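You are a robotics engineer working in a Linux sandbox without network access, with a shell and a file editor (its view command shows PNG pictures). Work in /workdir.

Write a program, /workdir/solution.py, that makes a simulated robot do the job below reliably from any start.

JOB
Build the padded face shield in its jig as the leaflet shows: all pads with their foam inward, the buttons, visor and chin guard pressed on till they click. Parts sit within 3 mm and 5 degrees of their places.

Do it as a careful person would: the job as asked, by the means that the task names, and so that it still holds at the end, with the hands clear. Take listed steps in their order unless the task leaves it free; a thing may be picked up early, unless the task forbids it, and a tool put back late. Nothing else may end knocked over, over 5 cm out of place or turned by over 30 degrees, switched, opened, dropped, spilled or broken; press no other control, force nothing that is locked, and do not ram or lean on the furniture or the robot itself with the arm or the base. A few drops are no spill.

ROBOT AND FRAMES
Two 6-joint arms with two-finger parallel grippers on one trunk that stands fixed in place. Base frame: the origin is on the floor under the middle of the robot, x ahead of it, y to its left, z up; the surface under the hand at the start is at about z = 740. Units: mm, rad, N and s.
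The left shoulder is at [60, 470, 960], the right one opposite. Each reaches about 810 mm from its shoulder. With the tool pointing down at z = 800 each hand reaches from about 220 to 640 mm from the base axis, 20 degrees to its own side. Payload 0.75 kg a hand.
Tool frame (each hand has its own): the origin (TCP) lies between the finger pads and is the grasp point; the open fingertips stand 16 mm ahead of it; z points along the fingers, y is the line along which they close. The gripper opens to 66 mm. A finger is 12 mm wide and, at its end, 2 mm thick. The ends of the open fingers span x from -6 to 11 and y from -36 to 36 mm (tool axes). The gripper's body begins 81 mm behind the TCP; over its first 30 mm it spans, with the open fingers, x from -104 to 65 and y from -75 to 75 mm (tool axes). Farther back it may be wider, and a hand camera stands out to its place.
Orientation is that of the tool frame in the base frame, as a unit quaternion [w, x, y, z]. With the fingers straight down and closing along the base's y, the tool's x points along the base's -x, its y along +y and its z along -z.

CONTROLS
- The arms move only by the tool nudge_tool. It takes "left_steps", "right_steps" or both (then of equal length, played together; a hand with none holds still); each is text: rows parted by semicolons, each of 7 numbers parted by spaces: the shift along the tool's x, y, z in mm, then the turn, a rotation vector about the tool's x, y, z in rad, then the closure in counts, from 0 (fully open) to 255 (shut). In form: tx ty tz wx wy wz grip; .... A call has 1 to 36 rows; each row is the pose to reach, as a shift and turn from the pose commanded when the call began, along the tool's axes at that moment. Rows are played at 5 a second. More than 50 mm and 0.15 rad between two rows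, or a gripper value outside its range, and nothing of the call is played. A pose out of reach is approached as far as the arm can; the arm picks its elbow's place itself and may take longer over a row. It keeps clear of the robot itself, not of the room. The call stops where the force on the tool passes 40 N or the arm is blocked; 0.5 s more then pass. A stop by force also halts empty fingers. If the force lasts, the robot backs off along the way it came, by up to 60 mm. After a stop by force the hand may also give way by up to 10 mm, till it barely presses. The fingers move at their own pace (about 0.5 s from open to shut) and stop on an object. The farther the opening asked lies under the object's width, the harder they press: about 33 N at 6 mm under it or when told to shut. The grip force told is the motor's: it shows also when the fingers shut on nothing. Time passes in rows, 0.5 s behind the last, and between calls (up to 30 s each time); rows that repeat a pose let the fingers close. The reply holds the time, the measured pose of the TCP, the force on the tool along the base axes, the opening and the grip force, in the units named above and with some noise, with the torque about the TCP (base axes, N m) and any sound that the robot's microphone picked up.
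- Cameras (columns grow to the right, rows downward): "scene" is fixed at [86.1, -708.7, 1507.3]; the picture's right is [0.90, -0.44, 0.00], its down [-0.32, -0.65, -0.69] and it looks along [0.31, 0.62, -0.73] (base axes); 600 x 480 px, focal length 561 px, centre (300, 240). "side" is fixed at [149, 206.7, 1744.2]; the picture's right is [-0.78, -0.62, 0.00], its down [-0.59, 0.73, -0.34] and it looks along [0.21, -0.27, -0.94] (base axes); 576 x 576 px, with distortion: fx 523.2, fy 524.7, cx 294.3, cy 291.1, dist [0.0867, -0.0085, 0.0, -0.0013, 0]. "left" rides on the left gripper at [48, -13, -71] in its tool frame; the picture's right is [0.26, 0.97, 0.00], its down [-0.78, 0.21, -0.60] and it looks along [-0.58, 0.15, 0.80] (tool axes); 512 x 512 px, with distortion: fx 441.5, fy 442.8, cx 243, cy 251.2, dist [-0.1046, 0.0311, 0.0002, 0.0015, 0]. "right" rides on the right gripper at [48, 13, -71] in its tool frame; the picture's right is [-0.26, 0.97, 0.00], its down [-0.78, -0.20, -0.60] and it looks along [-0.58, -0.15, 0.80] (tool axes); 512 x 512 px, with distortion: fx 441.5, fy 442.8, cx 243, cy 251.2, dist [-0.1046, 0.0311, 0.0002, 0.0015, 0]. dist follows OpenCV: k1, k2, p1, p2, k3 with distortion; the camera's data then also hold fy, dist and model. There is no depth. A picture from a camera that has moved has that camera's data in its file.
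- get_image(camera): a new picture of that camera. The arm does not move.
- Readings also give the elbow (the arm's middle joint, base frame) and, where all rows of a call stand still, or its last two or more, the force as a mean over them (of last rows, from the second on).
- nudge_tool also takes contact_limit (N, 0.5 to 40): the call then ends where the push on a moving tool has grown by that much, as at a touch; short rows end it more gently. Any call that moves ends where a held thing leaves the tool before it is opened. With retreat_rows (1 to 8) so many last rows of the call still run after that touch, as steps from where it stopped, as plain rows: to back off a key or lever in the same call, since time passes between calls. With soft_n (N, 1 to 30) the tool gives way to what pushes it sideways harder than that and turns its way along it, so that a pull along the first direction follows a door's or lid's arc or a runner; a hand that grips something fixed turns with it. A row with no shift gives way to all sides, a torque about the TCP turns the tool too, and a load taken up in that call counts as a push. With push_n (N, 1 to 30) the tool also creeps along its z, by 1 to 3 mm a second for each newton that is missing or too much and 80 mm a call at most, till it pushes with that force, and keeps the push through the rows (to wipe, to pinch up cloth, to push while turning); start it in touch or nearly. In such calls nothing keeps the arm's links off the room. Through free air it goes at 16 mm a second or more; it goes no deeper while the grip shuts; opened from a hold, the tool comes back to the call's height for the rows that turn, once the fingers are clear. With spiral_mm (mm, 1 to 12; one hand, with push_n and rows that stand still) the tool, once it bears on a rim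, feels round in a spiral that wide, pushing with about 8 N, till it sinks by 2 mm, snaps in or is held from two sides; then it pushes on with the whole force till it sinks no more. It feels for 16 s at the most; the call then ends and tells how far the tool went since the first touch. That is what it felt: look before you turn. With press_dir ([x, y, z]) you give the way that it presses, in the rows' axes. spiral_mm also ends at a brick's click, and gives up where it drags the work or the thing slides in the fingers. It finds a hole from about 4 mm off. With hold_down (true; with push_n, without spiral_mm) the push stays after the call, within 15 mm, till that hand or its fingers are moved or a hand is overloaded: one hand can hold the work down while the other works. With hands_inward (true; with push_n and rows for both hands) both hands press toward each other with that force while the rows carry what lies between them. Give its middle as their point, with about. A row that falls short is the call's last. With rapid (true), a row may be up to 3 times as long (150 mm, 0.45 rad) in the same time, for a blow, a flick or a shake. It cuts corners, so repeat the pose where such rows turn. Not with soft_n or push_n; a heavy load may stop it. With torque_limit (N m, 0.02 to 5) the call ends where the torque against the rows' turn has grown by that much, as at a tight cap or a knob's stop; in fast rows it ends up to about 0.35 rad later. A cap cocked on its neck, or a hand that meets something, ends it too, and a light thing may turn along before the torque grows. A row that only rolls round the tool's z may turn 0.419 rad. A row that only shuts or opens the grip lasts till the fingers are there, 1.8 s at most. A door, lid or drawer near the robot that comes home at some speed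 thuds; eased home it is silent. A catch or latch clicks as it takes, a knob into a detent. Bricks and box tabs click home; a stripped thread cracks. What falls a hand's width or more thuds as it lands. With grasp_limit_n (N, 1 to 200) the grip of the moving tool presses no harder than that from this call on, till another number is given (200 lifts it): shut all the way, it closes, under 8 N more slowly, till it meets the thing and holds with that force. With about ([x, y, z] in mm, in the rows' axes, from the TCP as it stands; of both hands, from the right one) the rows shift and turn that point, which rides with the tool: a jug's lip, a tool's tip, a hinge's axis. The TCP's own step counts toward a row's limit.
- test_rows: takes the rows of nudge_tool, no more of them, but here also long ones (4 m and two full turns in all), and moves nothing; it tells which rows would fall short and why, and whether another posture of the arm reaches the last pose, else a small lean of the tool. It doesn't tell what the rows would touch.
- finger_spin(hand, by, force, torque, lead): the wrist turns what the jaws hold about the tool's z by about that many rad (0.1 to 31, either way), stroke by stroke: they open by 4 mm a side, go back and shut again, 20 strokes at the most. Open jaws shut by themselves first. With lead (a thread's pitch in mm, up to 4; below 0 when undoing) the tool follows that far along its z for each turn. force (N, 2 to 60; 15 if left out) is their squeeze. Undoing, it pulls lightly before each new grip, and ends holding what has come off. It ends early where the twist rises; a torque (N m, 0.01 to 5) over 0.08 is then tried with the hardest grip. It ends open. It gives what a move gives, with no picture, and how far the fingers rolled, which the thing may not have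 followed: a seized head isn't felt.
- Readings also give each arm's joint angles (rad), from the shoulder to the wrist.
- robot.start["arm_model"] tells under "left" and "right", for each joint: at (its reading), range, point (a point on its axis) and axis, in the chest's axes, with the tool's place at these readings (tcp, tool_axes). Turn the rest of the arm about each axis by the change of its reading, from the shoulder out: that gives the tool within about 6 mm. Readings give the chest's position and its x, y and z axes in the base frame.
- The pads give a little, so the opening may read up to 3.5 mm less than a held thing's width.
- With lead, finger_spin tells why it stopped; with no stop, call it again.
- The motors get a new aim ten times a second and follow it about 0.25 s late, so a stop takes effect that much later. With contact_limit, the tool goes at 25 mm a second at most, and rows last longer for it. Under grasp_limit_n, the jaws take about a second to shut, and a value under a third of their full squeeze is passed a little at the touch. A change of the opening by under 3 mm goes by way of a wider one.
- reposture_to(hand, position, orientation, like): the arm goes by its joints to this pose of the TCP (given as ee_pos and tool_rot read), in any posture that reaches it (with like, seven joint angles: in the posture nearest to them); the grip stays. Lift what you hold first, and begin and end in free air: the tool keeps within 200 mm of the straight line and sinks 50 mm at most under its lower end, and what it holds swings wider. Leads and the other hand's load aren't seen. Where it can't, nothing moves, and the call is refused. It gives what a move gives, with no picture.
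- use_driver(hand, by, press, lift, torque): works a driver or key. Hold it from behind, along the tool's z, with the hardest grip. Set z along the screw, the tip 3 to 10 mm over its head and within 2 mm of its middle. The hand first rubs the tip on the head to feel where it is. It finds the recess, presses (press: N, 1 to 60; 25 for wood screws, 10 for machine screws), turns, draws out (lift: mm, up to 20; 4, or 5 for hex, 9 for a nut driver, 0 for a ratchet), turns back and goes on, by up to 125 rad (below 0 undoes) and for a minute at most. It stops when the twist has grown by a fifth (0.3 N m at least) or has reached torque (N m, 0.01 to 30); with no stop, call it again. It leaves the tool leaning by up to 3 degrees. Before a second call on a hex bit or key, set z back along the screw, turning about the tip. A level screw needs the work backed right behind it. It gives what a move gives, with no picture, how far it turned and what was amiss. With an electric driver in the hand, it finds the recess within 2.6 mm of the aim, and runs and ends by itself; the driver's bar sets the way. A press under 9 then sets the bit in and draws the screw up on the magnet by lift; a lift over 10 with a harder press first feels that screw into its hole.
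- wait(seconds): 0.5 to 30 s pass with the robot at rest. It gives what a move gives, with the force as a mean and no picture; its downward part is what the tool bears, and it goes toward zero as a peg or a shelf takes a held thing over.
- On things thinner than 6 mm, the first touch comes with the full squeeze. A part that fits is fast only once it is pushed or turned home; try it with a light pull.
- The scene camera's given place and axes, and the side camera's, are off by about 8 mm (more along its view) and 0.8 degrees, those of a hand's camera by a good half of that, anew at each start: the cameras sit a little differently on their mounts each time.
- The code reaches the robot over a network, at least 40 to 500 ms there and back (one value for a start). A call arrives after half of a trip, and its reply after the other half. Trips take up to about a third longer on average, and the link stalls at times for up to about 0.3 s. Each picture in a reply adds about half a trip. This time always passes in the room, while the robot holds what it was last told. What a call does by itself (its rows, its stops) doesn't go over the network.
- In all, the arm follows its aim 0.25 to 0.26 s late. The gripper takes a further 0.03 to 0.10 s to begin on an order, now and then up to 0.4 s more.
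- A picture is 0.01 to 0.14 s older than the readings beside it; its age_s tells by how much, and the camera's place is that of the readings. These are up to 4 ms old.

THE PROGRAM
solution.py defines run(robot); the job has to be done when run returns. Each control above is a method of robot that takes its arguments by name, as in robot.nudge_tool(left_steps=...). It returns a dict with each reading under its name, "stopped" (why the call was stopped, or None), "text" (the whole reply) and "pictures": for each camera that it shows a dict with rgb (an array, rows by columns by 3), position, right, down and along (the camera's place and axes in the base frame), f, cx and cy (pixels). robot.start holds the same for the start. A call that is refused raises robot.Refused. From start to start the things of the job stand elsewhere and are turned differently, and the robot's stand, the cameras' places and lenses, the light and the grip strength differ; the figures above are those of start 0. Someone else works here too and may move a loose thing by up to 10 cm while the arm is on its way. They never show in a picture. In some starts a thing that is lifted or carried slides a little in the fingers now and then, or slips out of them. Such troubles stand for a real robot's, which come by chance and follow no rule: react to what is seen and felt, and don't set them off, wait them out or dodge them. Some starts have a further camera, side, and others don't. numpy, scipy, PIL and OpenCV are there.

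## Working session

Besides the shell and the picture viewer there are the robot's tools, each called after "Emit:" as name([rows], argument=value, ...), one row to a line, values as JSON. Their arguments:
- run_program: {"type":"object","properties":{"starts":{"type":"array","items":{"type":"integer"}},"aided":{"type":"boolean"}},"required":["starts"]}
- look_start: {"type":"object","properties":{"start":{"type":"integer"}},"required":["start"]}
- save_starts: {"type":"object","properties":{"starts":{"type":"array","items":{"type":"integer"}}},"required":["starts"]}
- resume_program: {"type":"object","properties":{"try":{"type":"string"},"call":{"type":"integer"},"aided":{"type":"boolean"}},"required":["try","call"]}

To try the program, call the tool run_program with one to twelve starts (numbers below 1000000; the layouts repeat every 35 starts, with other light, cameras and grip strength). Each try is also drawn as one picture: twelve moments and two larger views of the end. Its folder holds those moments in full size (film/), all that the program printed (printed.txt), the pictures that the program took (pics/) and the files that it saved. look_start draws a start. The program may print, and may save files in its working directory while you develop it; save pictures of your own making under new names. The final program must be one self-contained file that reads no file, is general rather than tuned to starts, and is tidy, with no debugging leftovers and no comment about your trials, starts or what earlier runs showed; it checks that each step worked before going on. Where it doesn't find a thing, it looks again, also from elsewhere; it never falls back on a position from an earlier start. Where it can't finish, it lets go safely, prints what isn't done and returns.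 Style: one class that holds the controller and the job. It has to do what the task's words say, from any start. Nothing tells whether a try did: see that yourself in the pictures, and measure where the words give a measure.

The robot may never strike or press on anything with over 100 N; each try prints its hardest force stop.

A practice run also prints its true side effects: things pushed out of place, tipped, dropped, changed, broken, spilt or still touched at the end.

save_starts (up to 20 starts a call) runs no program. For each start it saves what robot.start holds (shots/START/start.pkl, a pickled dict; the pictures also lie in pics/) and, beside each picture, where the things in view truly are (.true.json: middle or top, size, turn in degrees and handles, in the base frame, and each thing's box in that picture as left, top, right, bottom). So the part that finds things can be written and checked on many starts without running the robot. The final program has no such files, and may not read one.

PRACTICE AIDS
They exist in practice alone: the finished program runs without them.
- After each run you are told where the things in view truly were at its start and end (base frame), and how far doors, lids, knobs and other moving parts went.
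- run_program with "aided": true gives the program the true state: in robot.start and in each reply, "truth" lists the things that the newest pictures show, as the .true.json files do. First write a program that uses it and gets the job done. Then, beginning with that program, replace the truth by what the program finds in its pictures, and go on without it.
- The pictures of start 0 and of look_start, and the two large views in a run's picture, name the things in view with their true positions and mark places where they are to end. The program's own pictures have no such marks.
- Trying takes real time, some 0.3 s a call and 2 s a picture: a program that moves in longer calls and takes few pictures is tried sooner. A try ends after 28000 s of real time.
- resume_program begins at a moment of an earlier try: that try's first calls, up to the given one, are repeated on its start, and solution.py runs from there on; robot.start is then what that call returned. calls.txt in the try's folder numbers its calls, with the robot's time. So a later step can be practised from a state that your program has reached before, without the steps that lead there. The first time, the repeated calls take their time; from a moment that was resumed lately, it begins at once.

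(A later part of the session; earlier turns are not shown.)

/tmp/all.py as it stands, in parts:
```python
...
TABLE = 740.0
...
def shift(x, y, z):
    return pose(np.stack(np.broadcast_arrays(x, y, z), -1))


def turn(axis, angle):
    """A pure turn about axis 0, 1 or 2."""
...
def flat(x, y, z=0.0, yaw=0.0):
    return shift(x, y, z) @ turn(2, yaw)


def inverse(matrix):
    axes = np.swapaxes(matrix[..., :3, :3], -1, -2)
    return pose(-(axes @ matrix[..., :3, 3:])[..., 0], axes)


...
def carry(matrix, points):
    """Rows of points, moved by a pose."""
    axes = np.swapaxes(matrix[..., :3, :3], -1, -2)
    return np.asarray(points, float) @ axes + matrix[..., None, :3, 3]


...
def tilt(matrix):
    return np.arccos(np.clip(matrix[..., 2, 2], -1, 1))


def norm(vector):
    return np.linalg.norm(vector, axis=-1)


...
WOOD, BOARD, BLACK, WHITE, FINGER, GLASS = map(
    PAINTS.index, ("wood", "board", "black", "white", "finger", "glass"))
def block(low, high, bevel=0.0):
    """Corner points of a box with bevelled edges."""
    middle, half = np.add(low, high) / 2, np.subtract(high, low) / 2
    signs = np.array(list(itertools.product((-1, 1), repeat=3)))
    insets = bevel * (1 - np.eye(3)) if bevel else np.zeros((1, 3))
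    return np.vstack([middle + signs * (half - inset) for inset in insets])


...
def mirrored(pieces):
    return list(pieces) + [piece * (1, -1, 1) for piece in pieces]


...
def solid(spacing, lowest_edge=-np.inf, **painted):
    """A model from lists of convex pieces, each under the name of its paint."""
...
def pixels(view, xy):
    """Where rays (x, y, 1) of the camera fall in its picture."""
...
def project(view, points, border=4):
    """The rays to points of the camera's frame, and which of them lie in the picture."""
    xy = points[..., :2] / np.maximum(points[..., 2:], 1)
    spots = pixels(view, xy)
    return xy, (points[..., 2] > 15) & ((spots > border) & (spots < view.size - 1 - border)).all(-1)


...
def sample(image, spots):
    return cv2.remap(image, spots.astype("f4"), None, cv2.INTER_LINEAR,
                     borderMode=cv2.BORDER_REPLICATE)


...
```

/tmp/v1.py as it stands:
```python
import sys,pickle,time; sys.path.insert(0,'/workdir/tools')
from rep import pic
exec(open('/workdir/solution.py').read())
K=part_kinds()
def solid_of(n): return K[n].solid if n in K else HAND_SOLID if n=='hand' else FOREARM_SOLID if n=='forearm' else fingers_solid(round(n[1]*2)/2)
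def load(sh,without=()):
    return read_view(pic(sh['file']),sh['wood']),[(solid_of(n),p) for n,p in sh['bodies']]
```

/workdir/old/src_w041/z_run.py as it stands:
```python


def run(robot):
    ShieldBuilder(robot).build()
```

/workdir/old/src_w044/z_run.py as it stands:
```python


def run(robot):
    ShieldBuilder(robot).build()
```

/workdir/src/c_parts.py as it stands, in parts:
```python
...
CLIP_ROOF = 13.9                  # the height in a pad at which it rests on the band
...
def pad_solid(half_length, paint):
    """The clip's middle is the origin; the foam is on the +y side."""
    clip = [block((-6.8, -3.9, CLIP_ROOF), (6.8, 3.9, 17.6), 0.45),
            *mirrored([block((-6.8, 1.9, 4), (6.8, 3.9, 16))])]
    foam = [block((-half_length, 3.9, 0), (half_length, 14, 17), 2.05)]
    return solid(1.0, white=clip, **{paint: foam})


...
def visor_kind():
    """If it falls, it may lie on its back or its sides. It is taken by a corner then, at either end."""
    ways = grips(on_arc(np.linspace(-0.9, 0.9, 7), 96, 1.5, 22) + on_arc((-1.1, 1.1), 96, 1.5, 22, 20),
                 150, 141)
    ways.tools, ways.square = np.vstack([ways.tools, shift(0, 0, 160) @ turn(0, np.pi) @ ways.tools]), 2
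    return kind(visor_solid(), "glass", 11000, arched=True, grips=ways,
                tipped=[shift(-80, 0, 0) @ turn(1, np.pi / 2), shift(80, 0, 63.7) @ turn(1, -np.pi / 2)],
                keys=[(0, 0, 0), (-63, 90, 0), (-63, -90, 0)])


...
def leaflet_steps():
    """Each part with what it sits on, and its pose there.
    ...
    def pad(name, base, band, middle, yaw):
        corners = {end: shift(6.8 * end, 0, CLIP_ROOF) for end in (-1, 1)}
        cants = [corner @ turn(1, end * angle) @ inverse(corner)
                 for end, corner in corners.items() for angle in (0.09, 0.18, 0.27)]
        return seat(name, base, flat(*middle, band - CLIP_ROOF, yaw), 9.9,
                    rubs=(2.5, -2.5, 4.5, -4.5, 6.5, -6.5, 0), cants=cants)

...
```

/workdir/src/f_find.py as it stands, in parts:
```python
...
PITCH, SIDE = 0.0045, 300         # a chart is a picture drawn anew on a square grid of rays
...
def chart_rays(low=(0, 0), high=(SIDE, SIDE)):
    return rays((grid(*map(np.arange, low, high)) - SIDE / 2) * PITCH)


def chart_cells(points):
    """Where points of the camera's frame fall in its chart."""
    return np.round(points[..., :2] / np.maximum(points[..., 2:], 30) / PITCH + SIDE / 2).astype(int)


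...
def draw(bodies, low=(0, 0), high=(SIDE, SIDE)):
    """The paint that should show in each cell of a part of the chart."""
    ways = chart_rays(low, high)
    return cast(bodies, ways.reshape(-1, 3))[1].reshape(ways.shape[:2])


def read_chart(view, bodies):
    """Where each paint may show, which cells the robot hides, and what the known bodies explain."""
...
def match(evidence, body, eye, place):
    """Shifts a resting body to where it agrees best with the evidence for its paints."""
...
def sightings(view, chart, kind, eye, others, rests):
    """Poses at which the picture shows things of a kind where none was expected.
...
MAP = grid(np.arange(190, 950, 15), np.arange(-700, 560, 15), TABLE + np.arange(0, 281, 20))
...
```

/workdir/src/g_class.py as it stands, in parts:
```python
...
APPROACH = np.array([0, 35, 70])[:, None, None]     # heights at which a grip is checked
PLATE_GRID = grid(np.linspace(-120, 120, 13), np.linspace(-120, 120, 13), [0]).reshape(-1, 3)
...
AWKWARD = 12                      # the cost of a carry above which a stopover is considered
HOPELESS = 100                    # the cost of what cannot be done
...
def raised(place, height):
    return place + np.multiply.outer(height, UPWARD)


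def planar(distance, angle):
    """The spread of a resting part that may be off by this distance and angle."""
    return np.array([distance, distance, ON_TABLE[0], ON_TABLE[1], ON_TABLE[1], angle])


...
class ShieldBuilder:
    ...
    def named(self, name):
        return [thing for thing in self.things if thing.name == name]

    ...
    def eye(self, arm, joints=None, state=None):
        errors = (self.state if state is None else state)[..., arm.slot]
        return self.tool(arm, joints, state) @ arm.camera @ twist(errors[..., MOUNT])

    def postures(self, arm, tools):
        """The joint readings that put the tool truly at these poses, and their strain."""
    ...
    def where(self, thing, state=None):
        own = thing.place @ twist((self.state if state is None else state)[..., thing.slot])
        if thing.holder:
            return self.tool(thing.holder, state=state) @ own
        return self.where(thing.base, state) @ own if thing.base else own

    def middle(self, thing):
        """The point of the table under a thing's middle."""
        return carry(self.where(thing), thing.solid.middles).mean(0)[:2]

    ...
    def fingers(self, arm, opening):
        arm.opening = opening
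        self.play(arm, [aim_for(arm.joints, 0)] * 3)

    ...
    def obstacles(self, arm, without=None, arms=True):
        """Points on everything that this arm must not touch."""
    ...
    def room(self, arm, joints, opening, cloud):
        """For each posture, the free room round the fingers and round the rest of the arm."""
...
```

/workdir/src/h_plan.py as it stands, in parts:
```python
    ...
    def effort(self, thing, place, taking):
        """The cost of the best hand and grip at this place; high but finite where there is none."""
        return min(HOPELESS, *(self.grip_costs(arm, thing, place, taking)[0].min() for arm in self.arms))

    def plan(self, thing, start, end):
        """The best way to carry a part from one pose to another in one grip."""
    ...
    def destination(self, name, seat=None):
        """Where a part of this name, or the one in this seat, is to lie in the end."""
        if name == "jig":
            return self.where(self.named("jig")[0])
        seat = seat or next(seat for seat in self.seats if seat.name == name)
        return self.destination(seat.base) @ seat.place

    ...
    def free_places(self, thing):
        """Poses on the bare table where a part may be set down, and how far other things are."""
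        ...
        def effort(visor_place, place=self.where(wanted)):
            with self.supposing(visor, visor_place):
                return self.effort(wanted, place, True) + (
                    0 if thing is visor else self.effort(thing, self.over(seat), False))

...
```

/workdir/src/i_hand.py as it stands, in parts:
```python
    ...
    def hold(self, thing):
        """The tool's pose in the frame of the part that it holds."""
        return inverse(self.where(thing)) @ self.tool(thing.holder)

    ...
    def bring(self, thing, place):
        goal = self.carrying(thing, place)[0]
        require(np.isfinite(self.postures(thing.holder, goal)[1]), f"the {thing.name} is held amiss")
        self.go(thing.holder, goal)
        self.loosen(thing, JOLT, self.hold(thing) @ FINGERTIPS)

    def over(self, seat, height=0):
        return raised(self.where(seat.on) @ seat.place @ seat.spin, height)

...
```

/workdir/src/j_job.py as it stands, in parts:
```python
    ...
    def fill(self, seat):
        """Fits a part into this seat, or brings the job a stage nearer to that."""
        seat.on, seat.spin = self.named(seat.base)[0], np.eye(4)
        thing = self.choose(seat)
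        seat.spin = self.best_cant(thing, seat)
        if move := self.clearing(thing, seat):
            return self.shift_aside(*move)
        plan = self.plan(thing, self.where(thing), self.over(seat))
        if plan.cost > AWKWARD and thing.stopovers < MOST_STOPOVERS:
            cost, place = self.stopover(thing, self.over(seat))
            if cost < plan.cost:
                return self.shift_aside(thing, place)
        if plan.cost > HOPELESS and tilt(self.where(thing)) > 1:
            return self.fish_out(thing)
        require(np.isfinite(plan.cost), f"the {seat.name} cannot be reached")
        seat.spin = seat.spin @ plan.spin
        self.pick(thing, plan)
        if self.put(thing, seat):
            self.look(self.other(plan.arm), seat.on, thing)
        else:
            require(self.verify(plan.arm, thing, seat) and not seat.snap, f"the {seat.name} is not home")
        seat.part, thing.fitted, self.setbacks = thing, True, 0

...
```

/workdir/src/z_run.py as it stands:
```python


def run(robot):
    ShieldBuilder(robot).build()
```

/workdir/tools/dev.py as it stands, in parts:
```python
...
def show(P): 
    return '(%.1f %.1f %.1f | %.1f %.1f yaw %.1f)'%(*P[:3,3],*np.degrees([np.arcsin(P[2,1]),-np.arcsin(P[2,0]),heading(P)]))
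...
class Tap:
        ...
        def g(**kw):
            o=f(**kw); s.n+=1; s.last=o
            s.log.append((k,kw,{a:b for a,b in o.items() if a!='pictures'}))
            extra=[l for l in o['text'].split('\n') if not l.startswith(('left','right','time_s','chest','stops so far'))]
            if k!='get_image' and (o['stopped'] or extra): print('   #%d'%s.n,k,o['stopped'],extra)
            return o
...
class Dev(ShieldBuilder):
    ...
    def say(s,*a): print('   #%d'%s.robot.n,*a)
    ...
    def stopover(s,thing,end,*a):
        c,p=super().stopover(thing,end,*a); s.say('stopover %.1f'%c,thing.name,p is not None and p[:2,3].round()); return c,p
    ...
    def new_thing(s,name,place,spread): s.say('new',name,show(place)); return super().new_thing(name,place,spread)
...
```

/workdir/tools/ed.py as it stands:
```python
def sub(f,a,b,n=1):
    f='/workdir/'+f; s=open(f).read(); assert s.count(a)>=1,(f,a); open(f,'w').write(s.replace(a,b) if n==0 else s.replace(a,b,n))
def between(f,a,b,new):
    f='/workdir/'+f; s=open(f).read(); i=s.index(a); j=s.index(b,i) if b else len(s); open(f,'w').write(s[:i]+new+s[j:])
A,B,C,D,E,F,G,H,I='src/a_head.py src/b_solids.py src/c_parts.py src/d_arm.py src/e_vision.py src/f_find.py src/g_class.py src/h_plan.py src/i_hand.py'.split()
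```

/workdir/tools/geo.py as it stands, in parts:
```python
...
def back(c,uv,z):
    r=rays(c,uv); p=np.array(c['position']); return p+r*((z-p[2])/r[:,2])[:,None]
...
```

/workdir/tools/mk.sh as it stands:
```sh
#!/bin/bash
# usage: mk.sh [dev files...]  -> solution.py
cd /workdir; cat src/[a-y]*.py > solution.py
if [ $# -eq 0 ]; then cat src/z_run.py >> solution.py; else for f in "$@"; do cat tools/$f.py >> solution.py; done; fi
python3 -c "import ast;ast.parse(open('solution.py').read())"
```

```bash
cd /workdir; cat > /tmp/v2.py <<'E'
exec(open('/tmp/v1.py').read())
shots,st=pickle.load(open('/tmp/shots_44_8.pkl','rb'))
for sh in shots[9:]:
    view,bodies=load(sh); t=time.time()
    out=[(show(p),sure,carry(p,K['visor'].solid.middles).mean(0).round()) for p,sure in sightings(view,read_chart(view,bodies),K['visor'],sh['eye'],bodies,K['visor'].rests)]
    print(sh['n'],sh['file'][-14:],out,'%.1fs'%(time.time()-t))
print('pad')
shots,st=pickle.load(open('/tmp/shots_44_0.pkl','rb'))
k=K['wide pad']; REV=shift(0,0,17)@turn(1,np.pi)
for sh in shots:
    L=[P for n,P,f in sh['things'] if n=='wide pad' and tilt(P)>1]
    if not L: continue
    view,bodies=load(sh); chart=read_chart(view,bodies); P=L[0]
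    ev={p:(chart.clear*(2*chart.shows[p]-1)).astype('f4') for p in set(k.solid.paints)}
    c=chart_cells(carry(inverse(sh['eye'])@P,k.solid.hull.corners))
    if c.min()<0 or c.max()>=SIDE: continue
    print(sh['n'],sh['file'][-14:],'dist %.0f'%norm(P[:3,3]-sh['eye'][:3,3]),show(P),['%.1f'%match(ev,k.solid,sh['eye'],Q)[0] for Q in (P,P@REV)])
E
python3 /tmp/v2.py
```

```text
1056 1120_right.png [('(661.7 -406.7 741.5 | -0.6 89.2 yaw -93.2)', np.False_, array([ 721., -353.,  763.]))] 4.2s
1059 1123_right.png [('(668.4 -414.1 744.3 | -7.5 82.5 yaw -49.0)', np.False_, array([ 726., -358.,  766.]))] 3.6s
1062 1126_right.png [('(667.6 -415.7 744.9 | -6.8 83.2 yaw -53.6)', np.True_, array([ 725., -360.,  766.]))] 2.5s
1065 1129_right.png [] 0.2s
1068 1132_right.png [('(660.5 -404.3 741.0 | 1.4 88.5 yaw 150.7)', np.False_, array([ 720., -351.,  763.]))] 5.0s
1071 1135_right.png [] 0.2s
1074 1138_right.png [('(669.3 -415.5 741.8 | -5.9 84.1 yaw -54.0)', np.False_, array([ 727., -359.,  763.]))] 5.6s
1077 1141_right.png [] 0.2s
1080 1144_right.png [] 0.2s
1083 1147_right.png [] 0.2s
1086 1150_right.png [] 0.2s
1092 /1156_left.png [] 0.2s
1098 1162_right.png [] 0.2s
1103 1168_right.png [] 0.1s
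1108 /1173_left.png [] 0.2s
1111 /1176_left.png [] 0.2s
1114 /1179_left.png [] 0.2s
1117 /1182_left.png [('(538.4 586.7 803.5 | -0.0 -89.9 yaw 54.4)', np.False_, array([458., 587., 781.]))] 7.4s
1120 /1185_left.png [] 6.3s
1123 /1188_left.png [] 0.1s
1126 /1191_left.png [] 0.1s
pad
556 /607_right.png dist 280 (508.6 -64.4 761.1 | -88.4 0.1 yaw 44.1) ['19.0', '19.0']
560 s/612_left.png dist 127 (508.6 -64.4 761.1 | -88.4 0.1 yaw 44.1) ['65.7', '60.4']
570 s/622_left.png dist 108 (508.6 -64.4 761.1 | -88.4 0.1 yaw 44.1) ['40.3', '30.4']
573 s/625_left.png dist 108 (508.6 -62.0 790.5 | -88.1 -0.4 yaw 44.9) ['21.8', '20.9']
576 s/628_left.png dist 108 (490.6 272.3 788.7 | -89.4 -0.2 yaw 179.7) ['-17.0', '-18.6']
595 s/647_left.png dist 300 (491.0 251.9 748.8 | -84.9 -0.4 yaw -0.2) ['19.4', '17.4']
597 s/650_left.png dist 134 (490.1 253.2 752.0 | -86.5 1.0 yaw -0.5) ['38.9', '38.9']
607 s/660_left.png dist 98 (490.1 253.5 752.8 | -87.9 0.7 yaw -0.6) ['56.7', '50.3']
610 s/663_left.png dist 98 (491.5 253.8 783.3 | -88.0 -0.2 yaw -0.4) ['41.8', '44.7']
```

```bash
cd /workdir; rm -f v/a.png; python3 - <<'E'
import cv2,glob,numpy as np
d=glob.glob('runs/044_start0*')[0]+'/pics/'
ims=[cv2.resize(cv2.imread(d+n)[60:330,120:390],(460,460),interpolation=cv2.INTER_CUBIC) for n in ('622_left.png','625_left.png','628_left.png','663_left.png','667_left.png','689_right.png')]
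cv2.imwrite('v/a.png',np.vstack([np.hstack(ims[:3]),np.hstack(ims[3:])]))
E
grep -n -A12 "#608 picked" runs/044_start0/trace.txt | cut -c1-150
```

```text
1024:   #608 picked [-0.3  0.  -0.6] gap 34.9
1025-      push 0   #609 (208.7 250.6 32.9 | -88.1 -0.0 yaw -43.8) doubt 1.14 sdz 1.0 F [11.4 -1.6 -8.3] gap 34.9
1026- pic o127_l #610 (491.6 275.1 784.7 | -0.0 -38.3 yaw -89.2) gap 34.9
1027-     wide pad ok  share 0.59 n 24 surprise 1.3 [-0.4 -0.2 -0. ] [-0.1  1.2 -0.2]
1028- pic o128_l #614 (284.8 111.2 797.0 | -1.1 49.7 yaw 31.6) gap 34.9
1029-     wide pad BAD share 0.22 n 9 surprise 0.3 [-0.  -0.3  0.1] [-0.4 -0.   0. ]
1030-     wide pad BAD share 0.23 n 11 surprise 6.2 [-0.3  3.8  9. ] [ 3.3 -0.4  0.2]
1031-   #614 refind wide pad left False 
1032-      push 0   #615 (-40.9 296.2 0.4 | 0.3 0.5 yaw 75.3) doubt 1.11 sdz 1.1 F [-3.5  3.2  4.3] gap 34.9
1033-      push 0   #616 (-41.1 296.4 0.5 | 0.4 0.5 yaw 75.3) doubt 1.11 sdz 1.1 F [-5.8  4.3  1.2] gap 34.9
1034-      push 0   #617 (-41.1 296.2 0.6 | 0.4 0.4 yaw 75.2) doubt 1.11 sdz 1.1 F [-5.2  3.3  0.8] gap 34.9
1035-   settle 3 calls, left 1.53 [ 0.48 -1.41 -1.02]
1036-      gate     #617 (-41.1 296.2 0.6 | 0.4 0.4 yaw 75.2) doubt 1.11 sdz 1.1 F [-5.2  3.3  0.8] gap 34.9
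```

View /workdir/v/a.png

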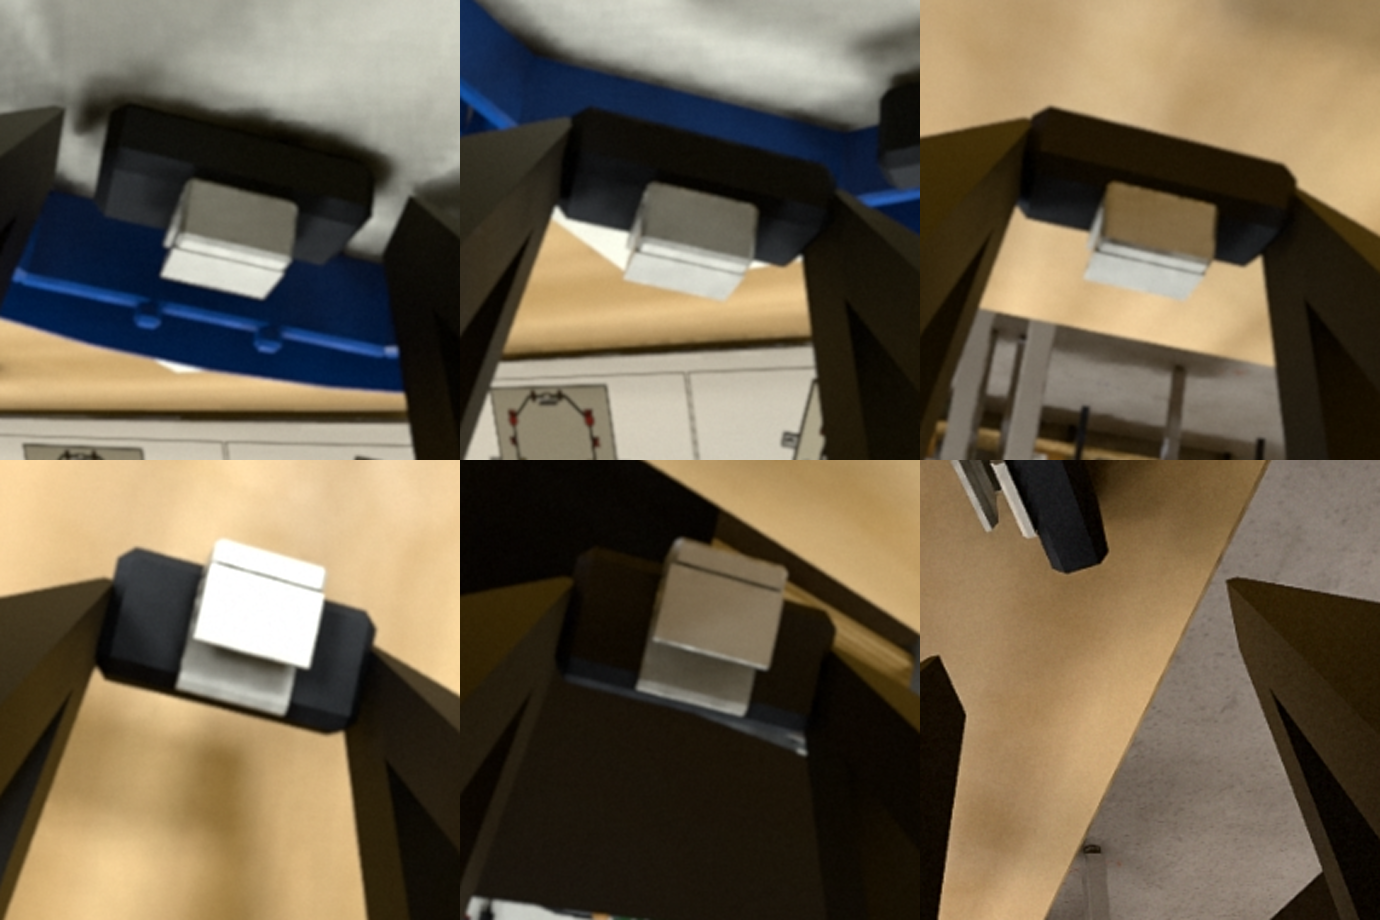

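```bash
cd /workdir; cat > /tmp/v3.py <<'E'
exec(open('/tmp/v1.py').read())
shots,st=pickle.load(open('/tmp/shots_44_0.pkl','rb'))
REV=shift(0,0,17)@turn(1,np.pi)
def ps(low,outer):
    clip = [block((-6.8, -3.9, CLIP_ROOF), (6.8, 3.9, 17.6), 0.45),block((-6.8, 1.9, low), (6.8, 3.9, 16)),block((-6.8,-3.9,outer),(6.8,-1.9,16))]
    return solid(1.0, white=clip, black=[block((-18, 3.9, 0), (18, 14, 17), 2.05)])
S=[ps(4,4),ps(1,4),ps(0,4),ps(0,5.5)]
ims=[]
for sh in shots:
    L=[P for n,P,f in sh['things'] if n=='wide pad' and tilt(P)>1]
    if not L: continue
    view,bodies=load(sh); chart=read_chart(view,bodies); P=L[0]
    ev={p:(chart.clear*(2*chart.shows[p]-1)).astype('f4') for p in (WHITE,BLACK)}
    c=chart_cells(carry(inverse(sh['eye'])@P,S[0].hull.corners))
    if c.min()<0 or c.max()>=SIDE: continue
    print(sh['n'],sh['file'][-14:],'dist %.0f'%norm(P[:3,3]-sh['eye'][:3,3]),[' '.join('%.1f'%match(ev,s,sh['eye'],Q)[0] for Q in (P,P@REV)) for s in S])
    if sh['n'] in (560,570,595,597,607):
        lo,hi=c.min(0)-8,c.max(0)+8; m=(lo+hi)//2; h=(hi-lo).max()//2; lo,hi=np.clip(m-h,0,SIDE),np.clip(m+h,0,SIDE)
        xy,_=project(view,100*chart_rays(lo,hi)); rgb=sample(view.rgb,pixels(view,xy))[...,::-1]
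        sl=(slice(lo[0],hi[0]),slice(lo[1],hi[1]))
        col=lambda w,b:np.where(w[...,None],255,np.where(b[...,None],0,128))*np.ones(3)
        row=[rgb,col(chart.shows[WHITE][sl],chart.shows[BLACK][sl])]
        for Q in (P,P@REV):
            d=draw([(S[2],inverse(sh['eye'])@Q)],lo,hi); row.append(col(d==WHITE,d==BLACK))
        ims.append(np.vstack([cv2.resize(r.astype('u1'),(260,260),interpolation=cv2.INTER_NEAREST) for r in row]))
cv2.imwrite('/workdir/v/a.png',np.hstack(ims))
E
rm -f v/a.png; python3 /tmp/v3.py
```

```text
556 /607_right.png dist 280 ['19.0 19.0', '21.7 20.3', '22.4 20.7', '22.3 20.4']
560 s/612_left.png dist 127 ['65.7 60.4', '65.8 61.8', '65.8 59.5', '65.1 59.1']
570 s/622_left.png dist 108 ['40.3 30.4', '40.4 33.9', '40.4 34.6', '40.1 34.4']
573 s/625_left.png dist 108 ['21.8 20.9', '22.1 19.9', '22.1 19.3', '21.4 18.9']
576 s/628_left.png dist 108 ['-17.0 -18.6', '-17.2 -18.5', '-17.2 -18.5', '-16.9 -18.5']
595 s/647_left.png dist 300 ['19.4 17.4', '19.6 20.1', '20.0 21.2', '19.7 21.1']
597 s/650_left.png dist 134 ['38.9 38.9', '42.9 42.7', '43.8 45.3', '43.6 45.0']
607 s/660_left.png dist 98 ['56.7 50.3', '58.9 59.3', '60.1 62.5', '59.5 62.4']
610 s/663_left.png dist 98 ['41.8 44.7', '44.3 46.8', '45.8 49.6', '45.2 49.6']
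```

View /workdir/v/a.png

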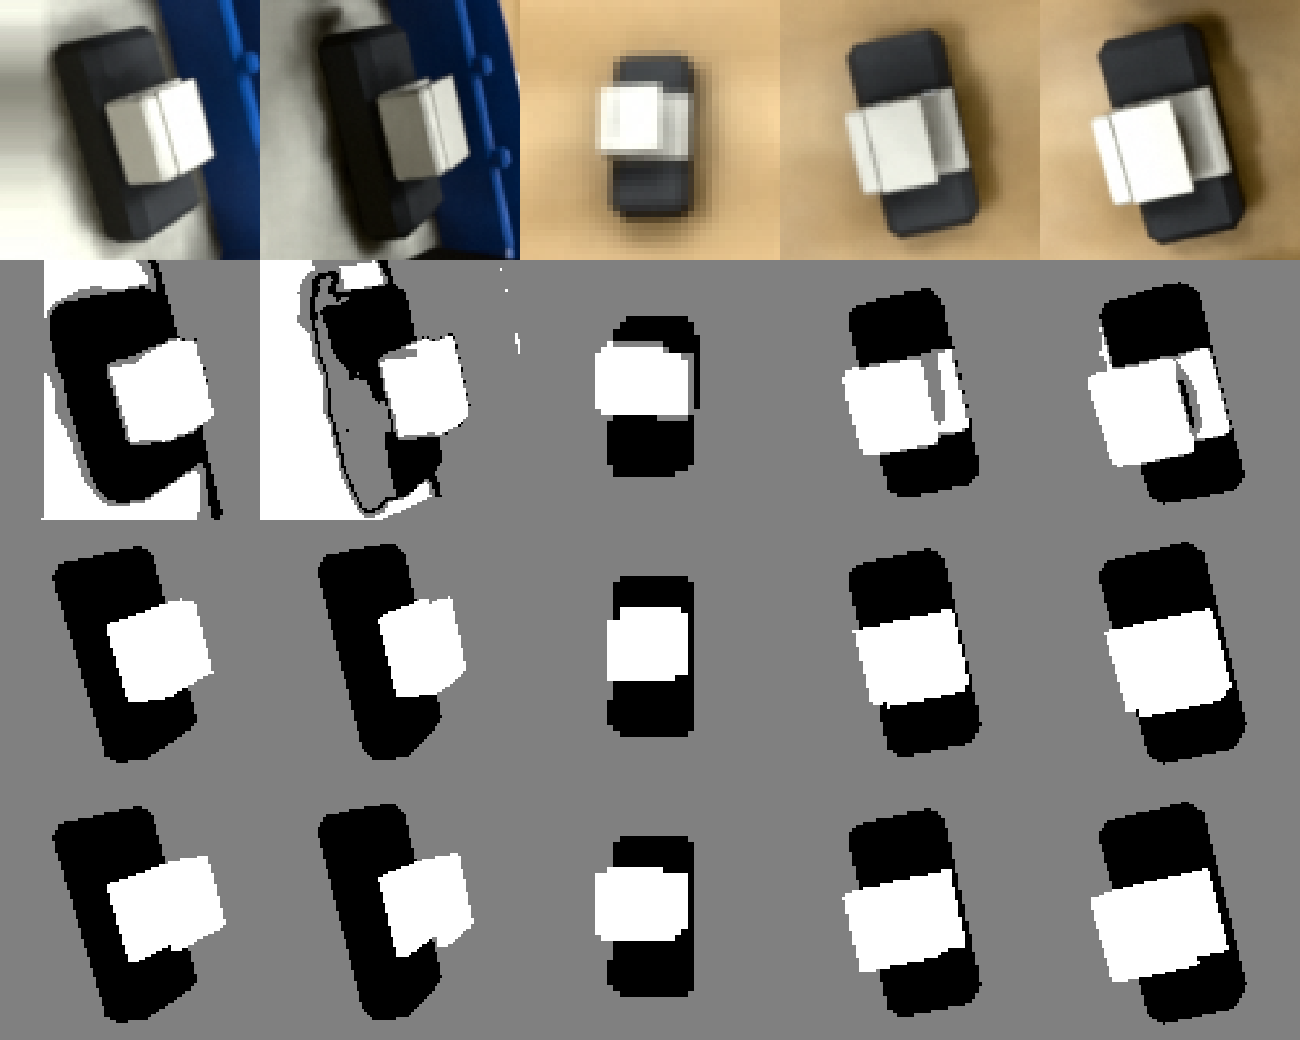

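```bash
cd /workdir; cat > /tmp/e5.py <<'E'
exec(open('/workdir/tools/ed.py').read())
C='src/c_parts.py'
sub(C,'''            *mirrored([block((-6.8, 1.9, 4), (6.8, 3.9, 16))])]''','''            block((-6.8, 1.9, 0), (6.8, 3.9, 16)), block((-6.8, -3.9, 4), (6.8, -1.9, 16))]''')
E
python3 /tmp/e5.py; tools/mk.sh dev x11; cat > /tmp/v4.py <<'E'
exec(open('/tmp/v1.py').read())
shots,st=pickle.load(open('/tmp/shots_44_8.pkl','rb'))
b=Dev.__new__(Dev); b.kinds=K; b.robot=Record(n=0); b.state=st['state']; b.spread=st['spread']; b.tops=st['tops']; b.clutter=st['clutter']
b.things=[]; b.seats=leaflet_steps(); b.setbacks=0; b.chance=np.random.default_rng(0); b.fallen={'visor'}; b.leads={}
b.arms=[Record(**a,load=None) for a in st['arms']]
import io
with contextlib.redirect_stdout(io.StringIO()):
    for n,P,f in st['things']: b.new_thing(n,P,planar(1,0.01)).fitted=f
    v=b.new_thing('visor',np.eye(4),planar(1,0.01))
seat=b.seats[-2]; seat.on=b.named('frame')[0]; seat.spin=np.eye(4)
print([(t.name,b.middle(t).round()) for t in b.things if not t.fitted])
for r in (1,2):
  for x,y,yaws in ((722,-355,(42,)),(600,-330,range(0,180,30)),(420,-400,range(0,180,45)),(450,280,range(0,180,45))):
    for yaw in yaws:
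        v.place=flat(x,y,TABLE,np.radians(yaw))@K['visor'].rests[r]; t=time.time()
        p=b.plan(v,b.where(v),b.over(seat)); e=b.effort(v,b.where(v),True)
        with contextlib.redirect_stdout(io.StringIO()): c,pl=b.stopover(v,b.over(seat))
        q=b.plan(v,b.where(v),pl) if pl is not None else p
        print(r,x,y,yaw,'take %.1f direct %.1f stop %.1f'%(e,p.cost,c),q.arm.name,'lean %.0f'%np.degrees(np.pi-tilt(q.held)),q.held[:3,3].round(),'%.0fs'%(time.time()-t))
E
python3 /tmp/v4.py
```

```text
[('jig', array([428.,  28.])), ('chin guard', array([ 357., -208.])), ('visor', array([-23.,  -0.]))]
1 722 -355 42 take 100.0 direct inf stop inf left lean 49 [-40. -78. 158.] 0s
1 600 -330 0 take 13.8 direct 28.3 stop 32.1 right lean 42 [-60. -89. 154.] 2s
1 600 -330 30 take 15.3 direct inf stop 34.0 right lean 49 [-60.  89. 153.] 2s
1 600 -330 60 take 13.7 direct inf stop 32.0 right lean 42 [-60.  89. 154.] 2s
1 600 -330 90 take 13.5 direct 29.4 stop 31.9 right lean 42 [-56.  87. 158.] 3s
1 600 -330 120 take 14.0 direct 31.3 stop 32.3 right lean 42 [-56.  87. 158.] 3s
1 600 -330 150 take 13.3 direct 26.9 stop 31.2 right lean 28 [-59. -89. 156.] 2s
1 420 -400 0 take 14.0 direct 28.5 stop 32.2 right lean 42 [-60. -89. 154.] 3s
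1 420 -400 45 take 13.3 direct inf stop 31.5 right lean 42 [-56.  87. 158.] 6s
1 420 -400 90 take 13.6 direct 30.2 stop 31.7 right lean 42 [-56.  87. 158.] 8s
1 420 -400 135 take 13.3 direct 26.9 stop 31.2 right lean 35 [-59. -89. 155.] 8s
1 450 280 0 take 13.7 direct 27.7 stop 30.9 left lean 35 [-59.  89. 155.] 3s
1 450 280 45 take 13.9 direct 31.4 stop 31.8 left lean 49 [-57.  87. 158.] 9s
1 450 280 90 take 13.2 direct 29.9 stop 30.1 left lean 28 [-59. -89. 156.] 9s
1 450 280 135 take 14.2 direct inf stop 32.3 left lean 49 [-60. -89. 153.] 3s
2 722 -355 42 take 100.0 direct inf stop inf left lean 49 [-40. -78. 158.] 0s
2 600 -330 0 take 100.0 direct inf stop inf left lean 49 [-40. -78. 158.] 0s
2 600 -330 30 take 100.0 direct inf stop inf left lean 49 [-40. -78. 158.] 0s
2 600 -330 60 take 100.0 direct inf stop inf left lean 49 [-40. -78. 158.] 0s
2 600 -330 90 take 100.0 direct inf stop inf left lean 49 [-40. -78. 158.] 1s
2 600 -330 120 take 100.0 direct inf stop inf left lean 49 [-40. -78. 158.] 1s
2 600 -330 150 take 100.0 direct inf stop inf left lean 49 [-40. -78. 158.] 1s
2 420 -400 0 take 100.0 direct inf stop inf left lean 49 [-40. -78. 158.] 1s
2 420 -400 45 take 100.0 direct inf stop inf left lean 49 [-40. -78. 158.] 1s
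2 420 -400 90 take 100.0 direct inf stop inf left lean 49 [-40. -78. 158.] 2s
2 420 -400 135 take 100.0 direct inf stop inf left lean 49 [-40. -78. 158.] 2s
2 450 280 0 take 100.0 direct inf stop inf left lean 49 [-40. -78. 158.] 1s
2 450 280 45 take 100.0 direct inf stop inf left lean 49 [-40. -78. 158.] 4s
2 450 280 90 take 100.0 direct inf stop inf left lean 49 [-40. -78. 158.] 3s
2 450 280 135 take 100.0 direct inf stop inf left lean 49 [-40. -78. 158.] 0s
```

```bash
cd /workdir; cat > /tmp/e6.py <<'E'
exec(open('/workdir/tools/ed.py').read())
C='src/c_parts.py'; J='src/j_job.py'
sub(C,'''    """If it falls, it may lie on its back or its sides. It is taken by a corner then, at either end."""''','''    """If it falls, it may lie on its back. It is then taken by a corner, and either end may be its top."""''')
sub(C,'''                tipped=[shift(-80, 0, 0) @ turn(1, np.pi / 2), shift(80, 0, 63.7) @ turn(1, -np.pi / 2)],
                keys=[(0, 0, 0), (-63, 90, 0), (-63, -90, 0)])''','''                tipped=[shift(-80, 0, 0) @ turn(1, np.pi / 2)],
                keys=[(0, 0, 0), (-63, 90, 0), (-63, -90, 0)])''')
sub(J,'''        plan = self.plan(thing, self.where(thing), self.over(seat))
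        if plan.cost > AWKWARD and''','''        plan, tipped = self.plan(thing, self.where(thing), self.over(seat)), tilt(self.where(thing)) > 1
        if plan.cost > AWKWARD and''')
sub(J,"            if cost < plan.cost:\n","            if cost < plan.cost + AWKWARD * tipped:\n")
sub(J,"        if plan.cost > HOPELESS and tilt(self.where(thing)) > 1:\n","        if plan.cost > HOPELESS and tipped:\n")
E
python3 /tmp/e6.py; tools/mk.sh dev x11; sed -n '1,/^print(\[/p' /tmp/v4.py > /tmp/v5.py; cat >> /tmp/v5.py <<'E'
for x,y,yaw in ((722,-355,42),(700,-355,42),(680,-355,42),(700,-355,0),(700,-355,90),(700,-355,135)):
    v.place=flat(x,y,TABLE,np.radians(yaw))@K['visor'].rests[1]; arm=b.arms[1]; g=K['visor'].grips; place=b.where(v)
    joints,costs=b.postures(arm,raised(place@g.tools,APPROACH)); costs=costs.max(0); ok=np.isfinite(costs)
    own=carry(place,v.solid.cloud); cl=b.obstacles(arm,without=v,arms=False)
    R=[[r.reshape(3,-1).min(0) for r in b.room(arm,joints[:,ok].reshape(-1,6),22,c)] for c in (own,cl)]
    print(x,y,yaw,'reachable',ok.sum(),'own ok',((R[0][0]>0.5)&(R[0][1]>4)).sum(),'clutter ok',((R[1][0]>0.5)&(R[1][1]>4)).sum(),'effort',b.effort(v,place,True))
    i=np.flatnonzero((R[0][0]>0.5)&(R[0][1]>4))[:6]
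    for k in i: print('   ',(place@g.tools)[ok][k][:3,3].round(),costs[ok][k].round(1),R[1][0][k].round(),R[1][1][k].round())
for r in b.tops[24:44:1,10:40]: print(' '.join('%3d'%(h-TABLE) for h in r))
E
python3 /tmp/v5.py
```

```text
[('jig', array([428.,  28.])), ('chin guard', array([ 357., -208.])), ('visor', array([-23.,  -0.]))]Traceback (most recent call last):
  File "/tmp/v5.py", line 16, in <module>
    R=[[r.reshape(3,-1).min(0) for r in b.room(arm,joints[:,ok].reshape(-1,6),22,c)] for c in (own,cl)]
                                        ~~~~~~^^^^^^^^^^^^^^^^^^^^^^^^^^^^^^^^^^^^^
  File "<string>", line 1276, in room
  File "<string>", line 215, in distance_to
    return umr_minimum(a, axis, None, out, keepdims, initial, where)
ValueError: zero-size array to reduction operation minimum which has no identity
```

```bash
cd /workdir; sed -n 1,100p src/d_arm.py | grep -v "^$" | head -90; sed -n '1,/^print(\[/p' /tmp/v4.py > /tmp/v5.py; cat >> /tmp/v5.py <<'E'
for x,y,yaw in ((722,-355,42),):
    v.place=flat(x,y,TABLE,np.radians(yaw))@K['visor'].rests[1]; arm=b.arms[1]; g=K['visor'].grips; place=b.where(v)
    T=(place@g.tools)[1]; joints,costs=b.postures(arm,T)
    for i in np.flatnonzero((g.cost>20)&(T[:,2,2]<-0.55)): print(T[i,:3,3].round(),T[i,:3,2].round(2),joints[i].round(2),costs[i])
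E
python3 /tmp/v5.py
```

```text
# ---------------------------------------------------------------- the arms
UPPER_ARM, FOREARM, HAND = np.array([60.0, 0.0, 300.0]), 300.0, 200.0
FULL_REACH = 601.0                # of the wrist from the shoulder
FINGERTIPS = shift(3, 0, 13)      # where the fingers bear on a part, in the tool frame
FINGER_END = np.array([(-1.85, 0, 16), (8.15, 0, 16)])
CLOSURES = ((0, 10, 19, 35, 50, 66), (255, 220, 180, 120, 60, 0))   # opening against counts
OPEN, SHUT = 66.0, 0.0
SHELF = (183.0, 833.0)            # x and z of the front edge of the robot's body
PEDESTAL = (1155.0, 0.42)         # height of the tip, and slope, of a cone round an arm's foot
JOINT_LIMITS = np.array([3.05, 1.22, 2.9, 3.05, 2.19, 3.05])
STIFFNESS = np.array([200, 330, 300, 30, 45, 15]) * 1000.0          # N mm per rad
# What the filter holds for an arm, and how far each entry may be off.
OFFSETS, SAG, BASE, FLANGE, DRIFT, MOUNT = (slice(a, b) for a, b in itertools.pairwise(
    (0, 6, 9, 15, 21, 27, 33)))
DRIFT_SPREAD = np.repeat((0.7, 0.004), 3)
ARM_SPREAD = np.r_[[0.04] * 6, [0.012] * 3, np.repeat((3, 0.006, 1.5, 0.01), 3), DRIFT_SPREAD,
                   3.2, 3.2, 6.5, [0.005] * 3]
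def shoulder(side):
    """Side is -1 for the left arm and 1 for the right."""
    return np.array([60.0, -470.0 * side, 960.0])
def forward(side, joints):
    """The poses of the forearm (at the wrist) and of the tool."""
    waist, lift, elbow, roll, pitch, spin = np.moveaxis(joints, -1, 0)
    forearm = (pose(shoulder(side)) @ turn(2, side * waist) @ turn(1, lift) @ pose(UPPER_ARM)
               @ turn(1, elbow) @ shift(0, 0, FOREARM))
    wrist = turn(2, side * roll) @ turn(1, pitch) @ turn(2, side * spin)
    return forearm, forearm @ wrist @ shift(0, 0, HAND)
def wrist_from_shoulder(side, tools):
    return tools[..., :3, 3] - HAND * tools[..., :3, 2] - shoulder(side)
def backward(side, tools):
    """The joints for tool poses; one out of reach is approached as far as it can be."""
    wrist = wrist_from_shoulder(side, tools)
    far, upper = np.clip(norm(wrist), 60, FULL_REACH), norm(UPPER_ARM)
    crook = np.arctan2(UPPER_ARM[0], UPPER_ARM[2])
    waist = np.arctan2(wrist[..., 1], wrist[..., 0])
    lift = (np.arctan2(norm(wrist[..., :2]), wrist[..., 2]) - crook
            - np.arccos((upper ** 2 + far ** 2 - FOREARM ** 2) / (2 * upper * far)))
    elbow = crook + np.arccos((far ** 2 - upper ** 2 - FOREARM ** 2) / (2 * upper * FOREARM))
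    rest = inverse(turn(2, waist) @ turn(1, lift + elbow)) @ tools
    return np.stack([side * waist, lift, elbow, side * np.arctan2(rest[..., 1, 2], rest[..., 0, 2]),
                     tilt(rest), side * np.arctan2(rest[..., 2, 1], -rest[..., 2, 0])], -1)
def levers(joints):
    """How hard the arm's own weight turns each joint."""
    lift, elbow, pitch = joints[..., 1], joints[..., 2], joints[..., 4]
    hand = np.sin(lift + elbow + pitch)
    fore = np.sin(lift + elbow) + 0.4 * hand
    return np.stack([np.sin(lift + 0.2) + 0.7 * fore, fore, hand], -1) @ np.eye(6)[[1, 2, 4]]
def joint_errors(errors, joints):
    """How far the true joints lie from their readings: offsets, and sag under the arm's weight."""
    return errors[..., OFFSETS] + errors[..., SAG] @ np.eye(6)[[1, 2, 4]] * levers(joints)
def droop(joints):
    """How far each joint would rest from its aim if it had no friction."""
    hanging = np.sin(joints[1] + joints[2]) * np.sin(joints[3]) * np.sin(joints[4])
    return np.array([0, 2 + 14 * levers(joints)[1], 8, -10 * hanging, 0, 0]) / 1000
def stiction(joints):
    """How far short of that friction lets each joint stop."""
    return np.array([2.8, 3.3 + 9.8 * abs(levers(joints)[1]), 7, 2, 3.4, 2]) / 1000
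def aim_for(joints, change):
    """The aim that turns the joints by this much, against their friction and the arm's weight."""
    band = stiction(joints + change)
    share = np.interp(abs(change) / band, (0, 0.016, 0.075, 0.2, 0.6, 2), (0, 0.48, 0.68, 0.8, 0.92, 1))
    return joints + change + np.sign(change) * share * band - droop(joints + change)
def give(side, joints, force):
    """How far beyond their places the joints must aim for the fingertips to exert this force."""
    tips = (forward(side, joints + 1e-4 * np.eye(7, 6, -1))[1] @ FINGERTIPS)[:, :3, 3]
    return (tips[1:] - tips[0]) / 1e-4 @ force / STIFFNESS
def strain(side, tools, joints):
    """How awkward each posture is; infinite where the arm should not go."""
    far = norm(wrist_from_shoulder(side, tools))
    waist, lift, elbow, roll, pitch, spin = np.moveaxis(joints, -1, 0)
    allowed = ((far < 598) & (abs(waist) < 1.9) & (lift > -1.5) & (lift < 1.215) & (elbow < 2.7)
               & (abs(roll) < 1.6) & (pitch > 0.3) & (pitch < 2.1) & (abs(spin) < 2.92))
    cost = ((np.maximum(far - 560, 0) / 32) ** 2 + (np.maximum(0.8 - pitch, 0) / 0.4) ** 2
            + (np.maximum(lift - 1.13, 0) / 0.035) ** 2 + (roll / 1.5) ** 2
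            + (np.maximum(abs(spin) - 2.6, 0) / 0.3) ** 2)
    return np.where(allowed, cost, np.inf)
[('jig', array([428.,  28.])), ('chin guard', array([ 357., -208.])), ('visor', array([-23.,  -0.]))]
[ 606. -342.  797.] [ 0.72  0.18 -0.67] [ 0.23  0.63  1.84  3.02  0.19 -0.47] inf
[ 606. -343.  796.] [ 0.76  0.27 -0.6 ] [ 0.19  0.65  1.89  2.75  0.37 -0.25] inf
[ 607. -338.  800.] [ 0.76  0.27 -0.6 ] [0.2  0.64 1.88 2.76 0.36 2.9 ] inf
[ 608. -338.  800.] [ 0.72  0.18 -0.67] [0.24 0.63 1.83 3.04 0.18 2.66] inf
[ 726. -471.  800.] [ 0.35  0.72 -0.6 ] [-0.23  1.31  0.46  0.96  1.31 -0.92] inf
[ 727. -470.  800.] [ 0.26  0.69 -0.67] [-0.22  1.28  0.46  0.85  1.38 -0.87] inf
[ 723. -472.  797.] [ 0.26  0.69 -0.67] [-0.22  1.29  0.46  0.85  1.38  2.27] inf
[ 722. -472.  796.] [ 0.35  0.72 -0.6 ] [-0.24  1.32  0.46  0.96  1.31  2.21] inf
```

```bash
cd /workdir; cat > tools/topple.py <<'E'
class Topple(Dev):
    """lets the visor topple once, to try the recovery"""
    done=False
    def __init__(s,robot):
        super().__init__(robot); s.seats=[s.seats[0]]+s.seats[-2:]
    def lift(s,thing):
        super().lift(thing)
        if thing.name=='visor' and not s.done:
            s.done=True; arm=thing.holder
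            places,gaps=s.free_places(thing)
            pts=carry(places,[(x,y,0) for x in (0,60,120,170) for y in (-90,0,90)])[...,:2]
            cells,bare=MAP[:,:,0],np.pad(s.tops[1:-1,1:-1]==TABLE,1)
            cloud=np.vstack([cells[~bare]]+[carry(s.where(t),t.solid.cloud) for t in s.things if t is not thing]+[carry(s.destination('jig'),PLATE_GRID)])
            gap=cKDTree(cloud[:,:2]).query(pts)[0].min(1)
            goals=raised(places@turn(1,0.3),25)
            cost=s.postures(arm,goals@s.hold(thing))[1]-np.minimum(gap,40)+3*s.chance.random(len(gap))
            s.bring(thing,goals[np.argmin(cost)]); P=s.where(thing)
            s.fingers(arm,60) if setattr(arm,'least_gap',-9) is None else 0
            arm.least_gap=np.inf
            T=[t for t in s.robot.get_image(camera='scene').get('truth',[]) if t['name']=='shield visor']
            s.say('DROP from',show(P),[{k:v for k,v in t.items() if k not in('name','box')} for t in T])
            raise RuntimeError('dropped on purpose')
Dev0=Dev; Dev=Topple
E
tools/mk.sh dev topple x11
```

```text
(no output)
```

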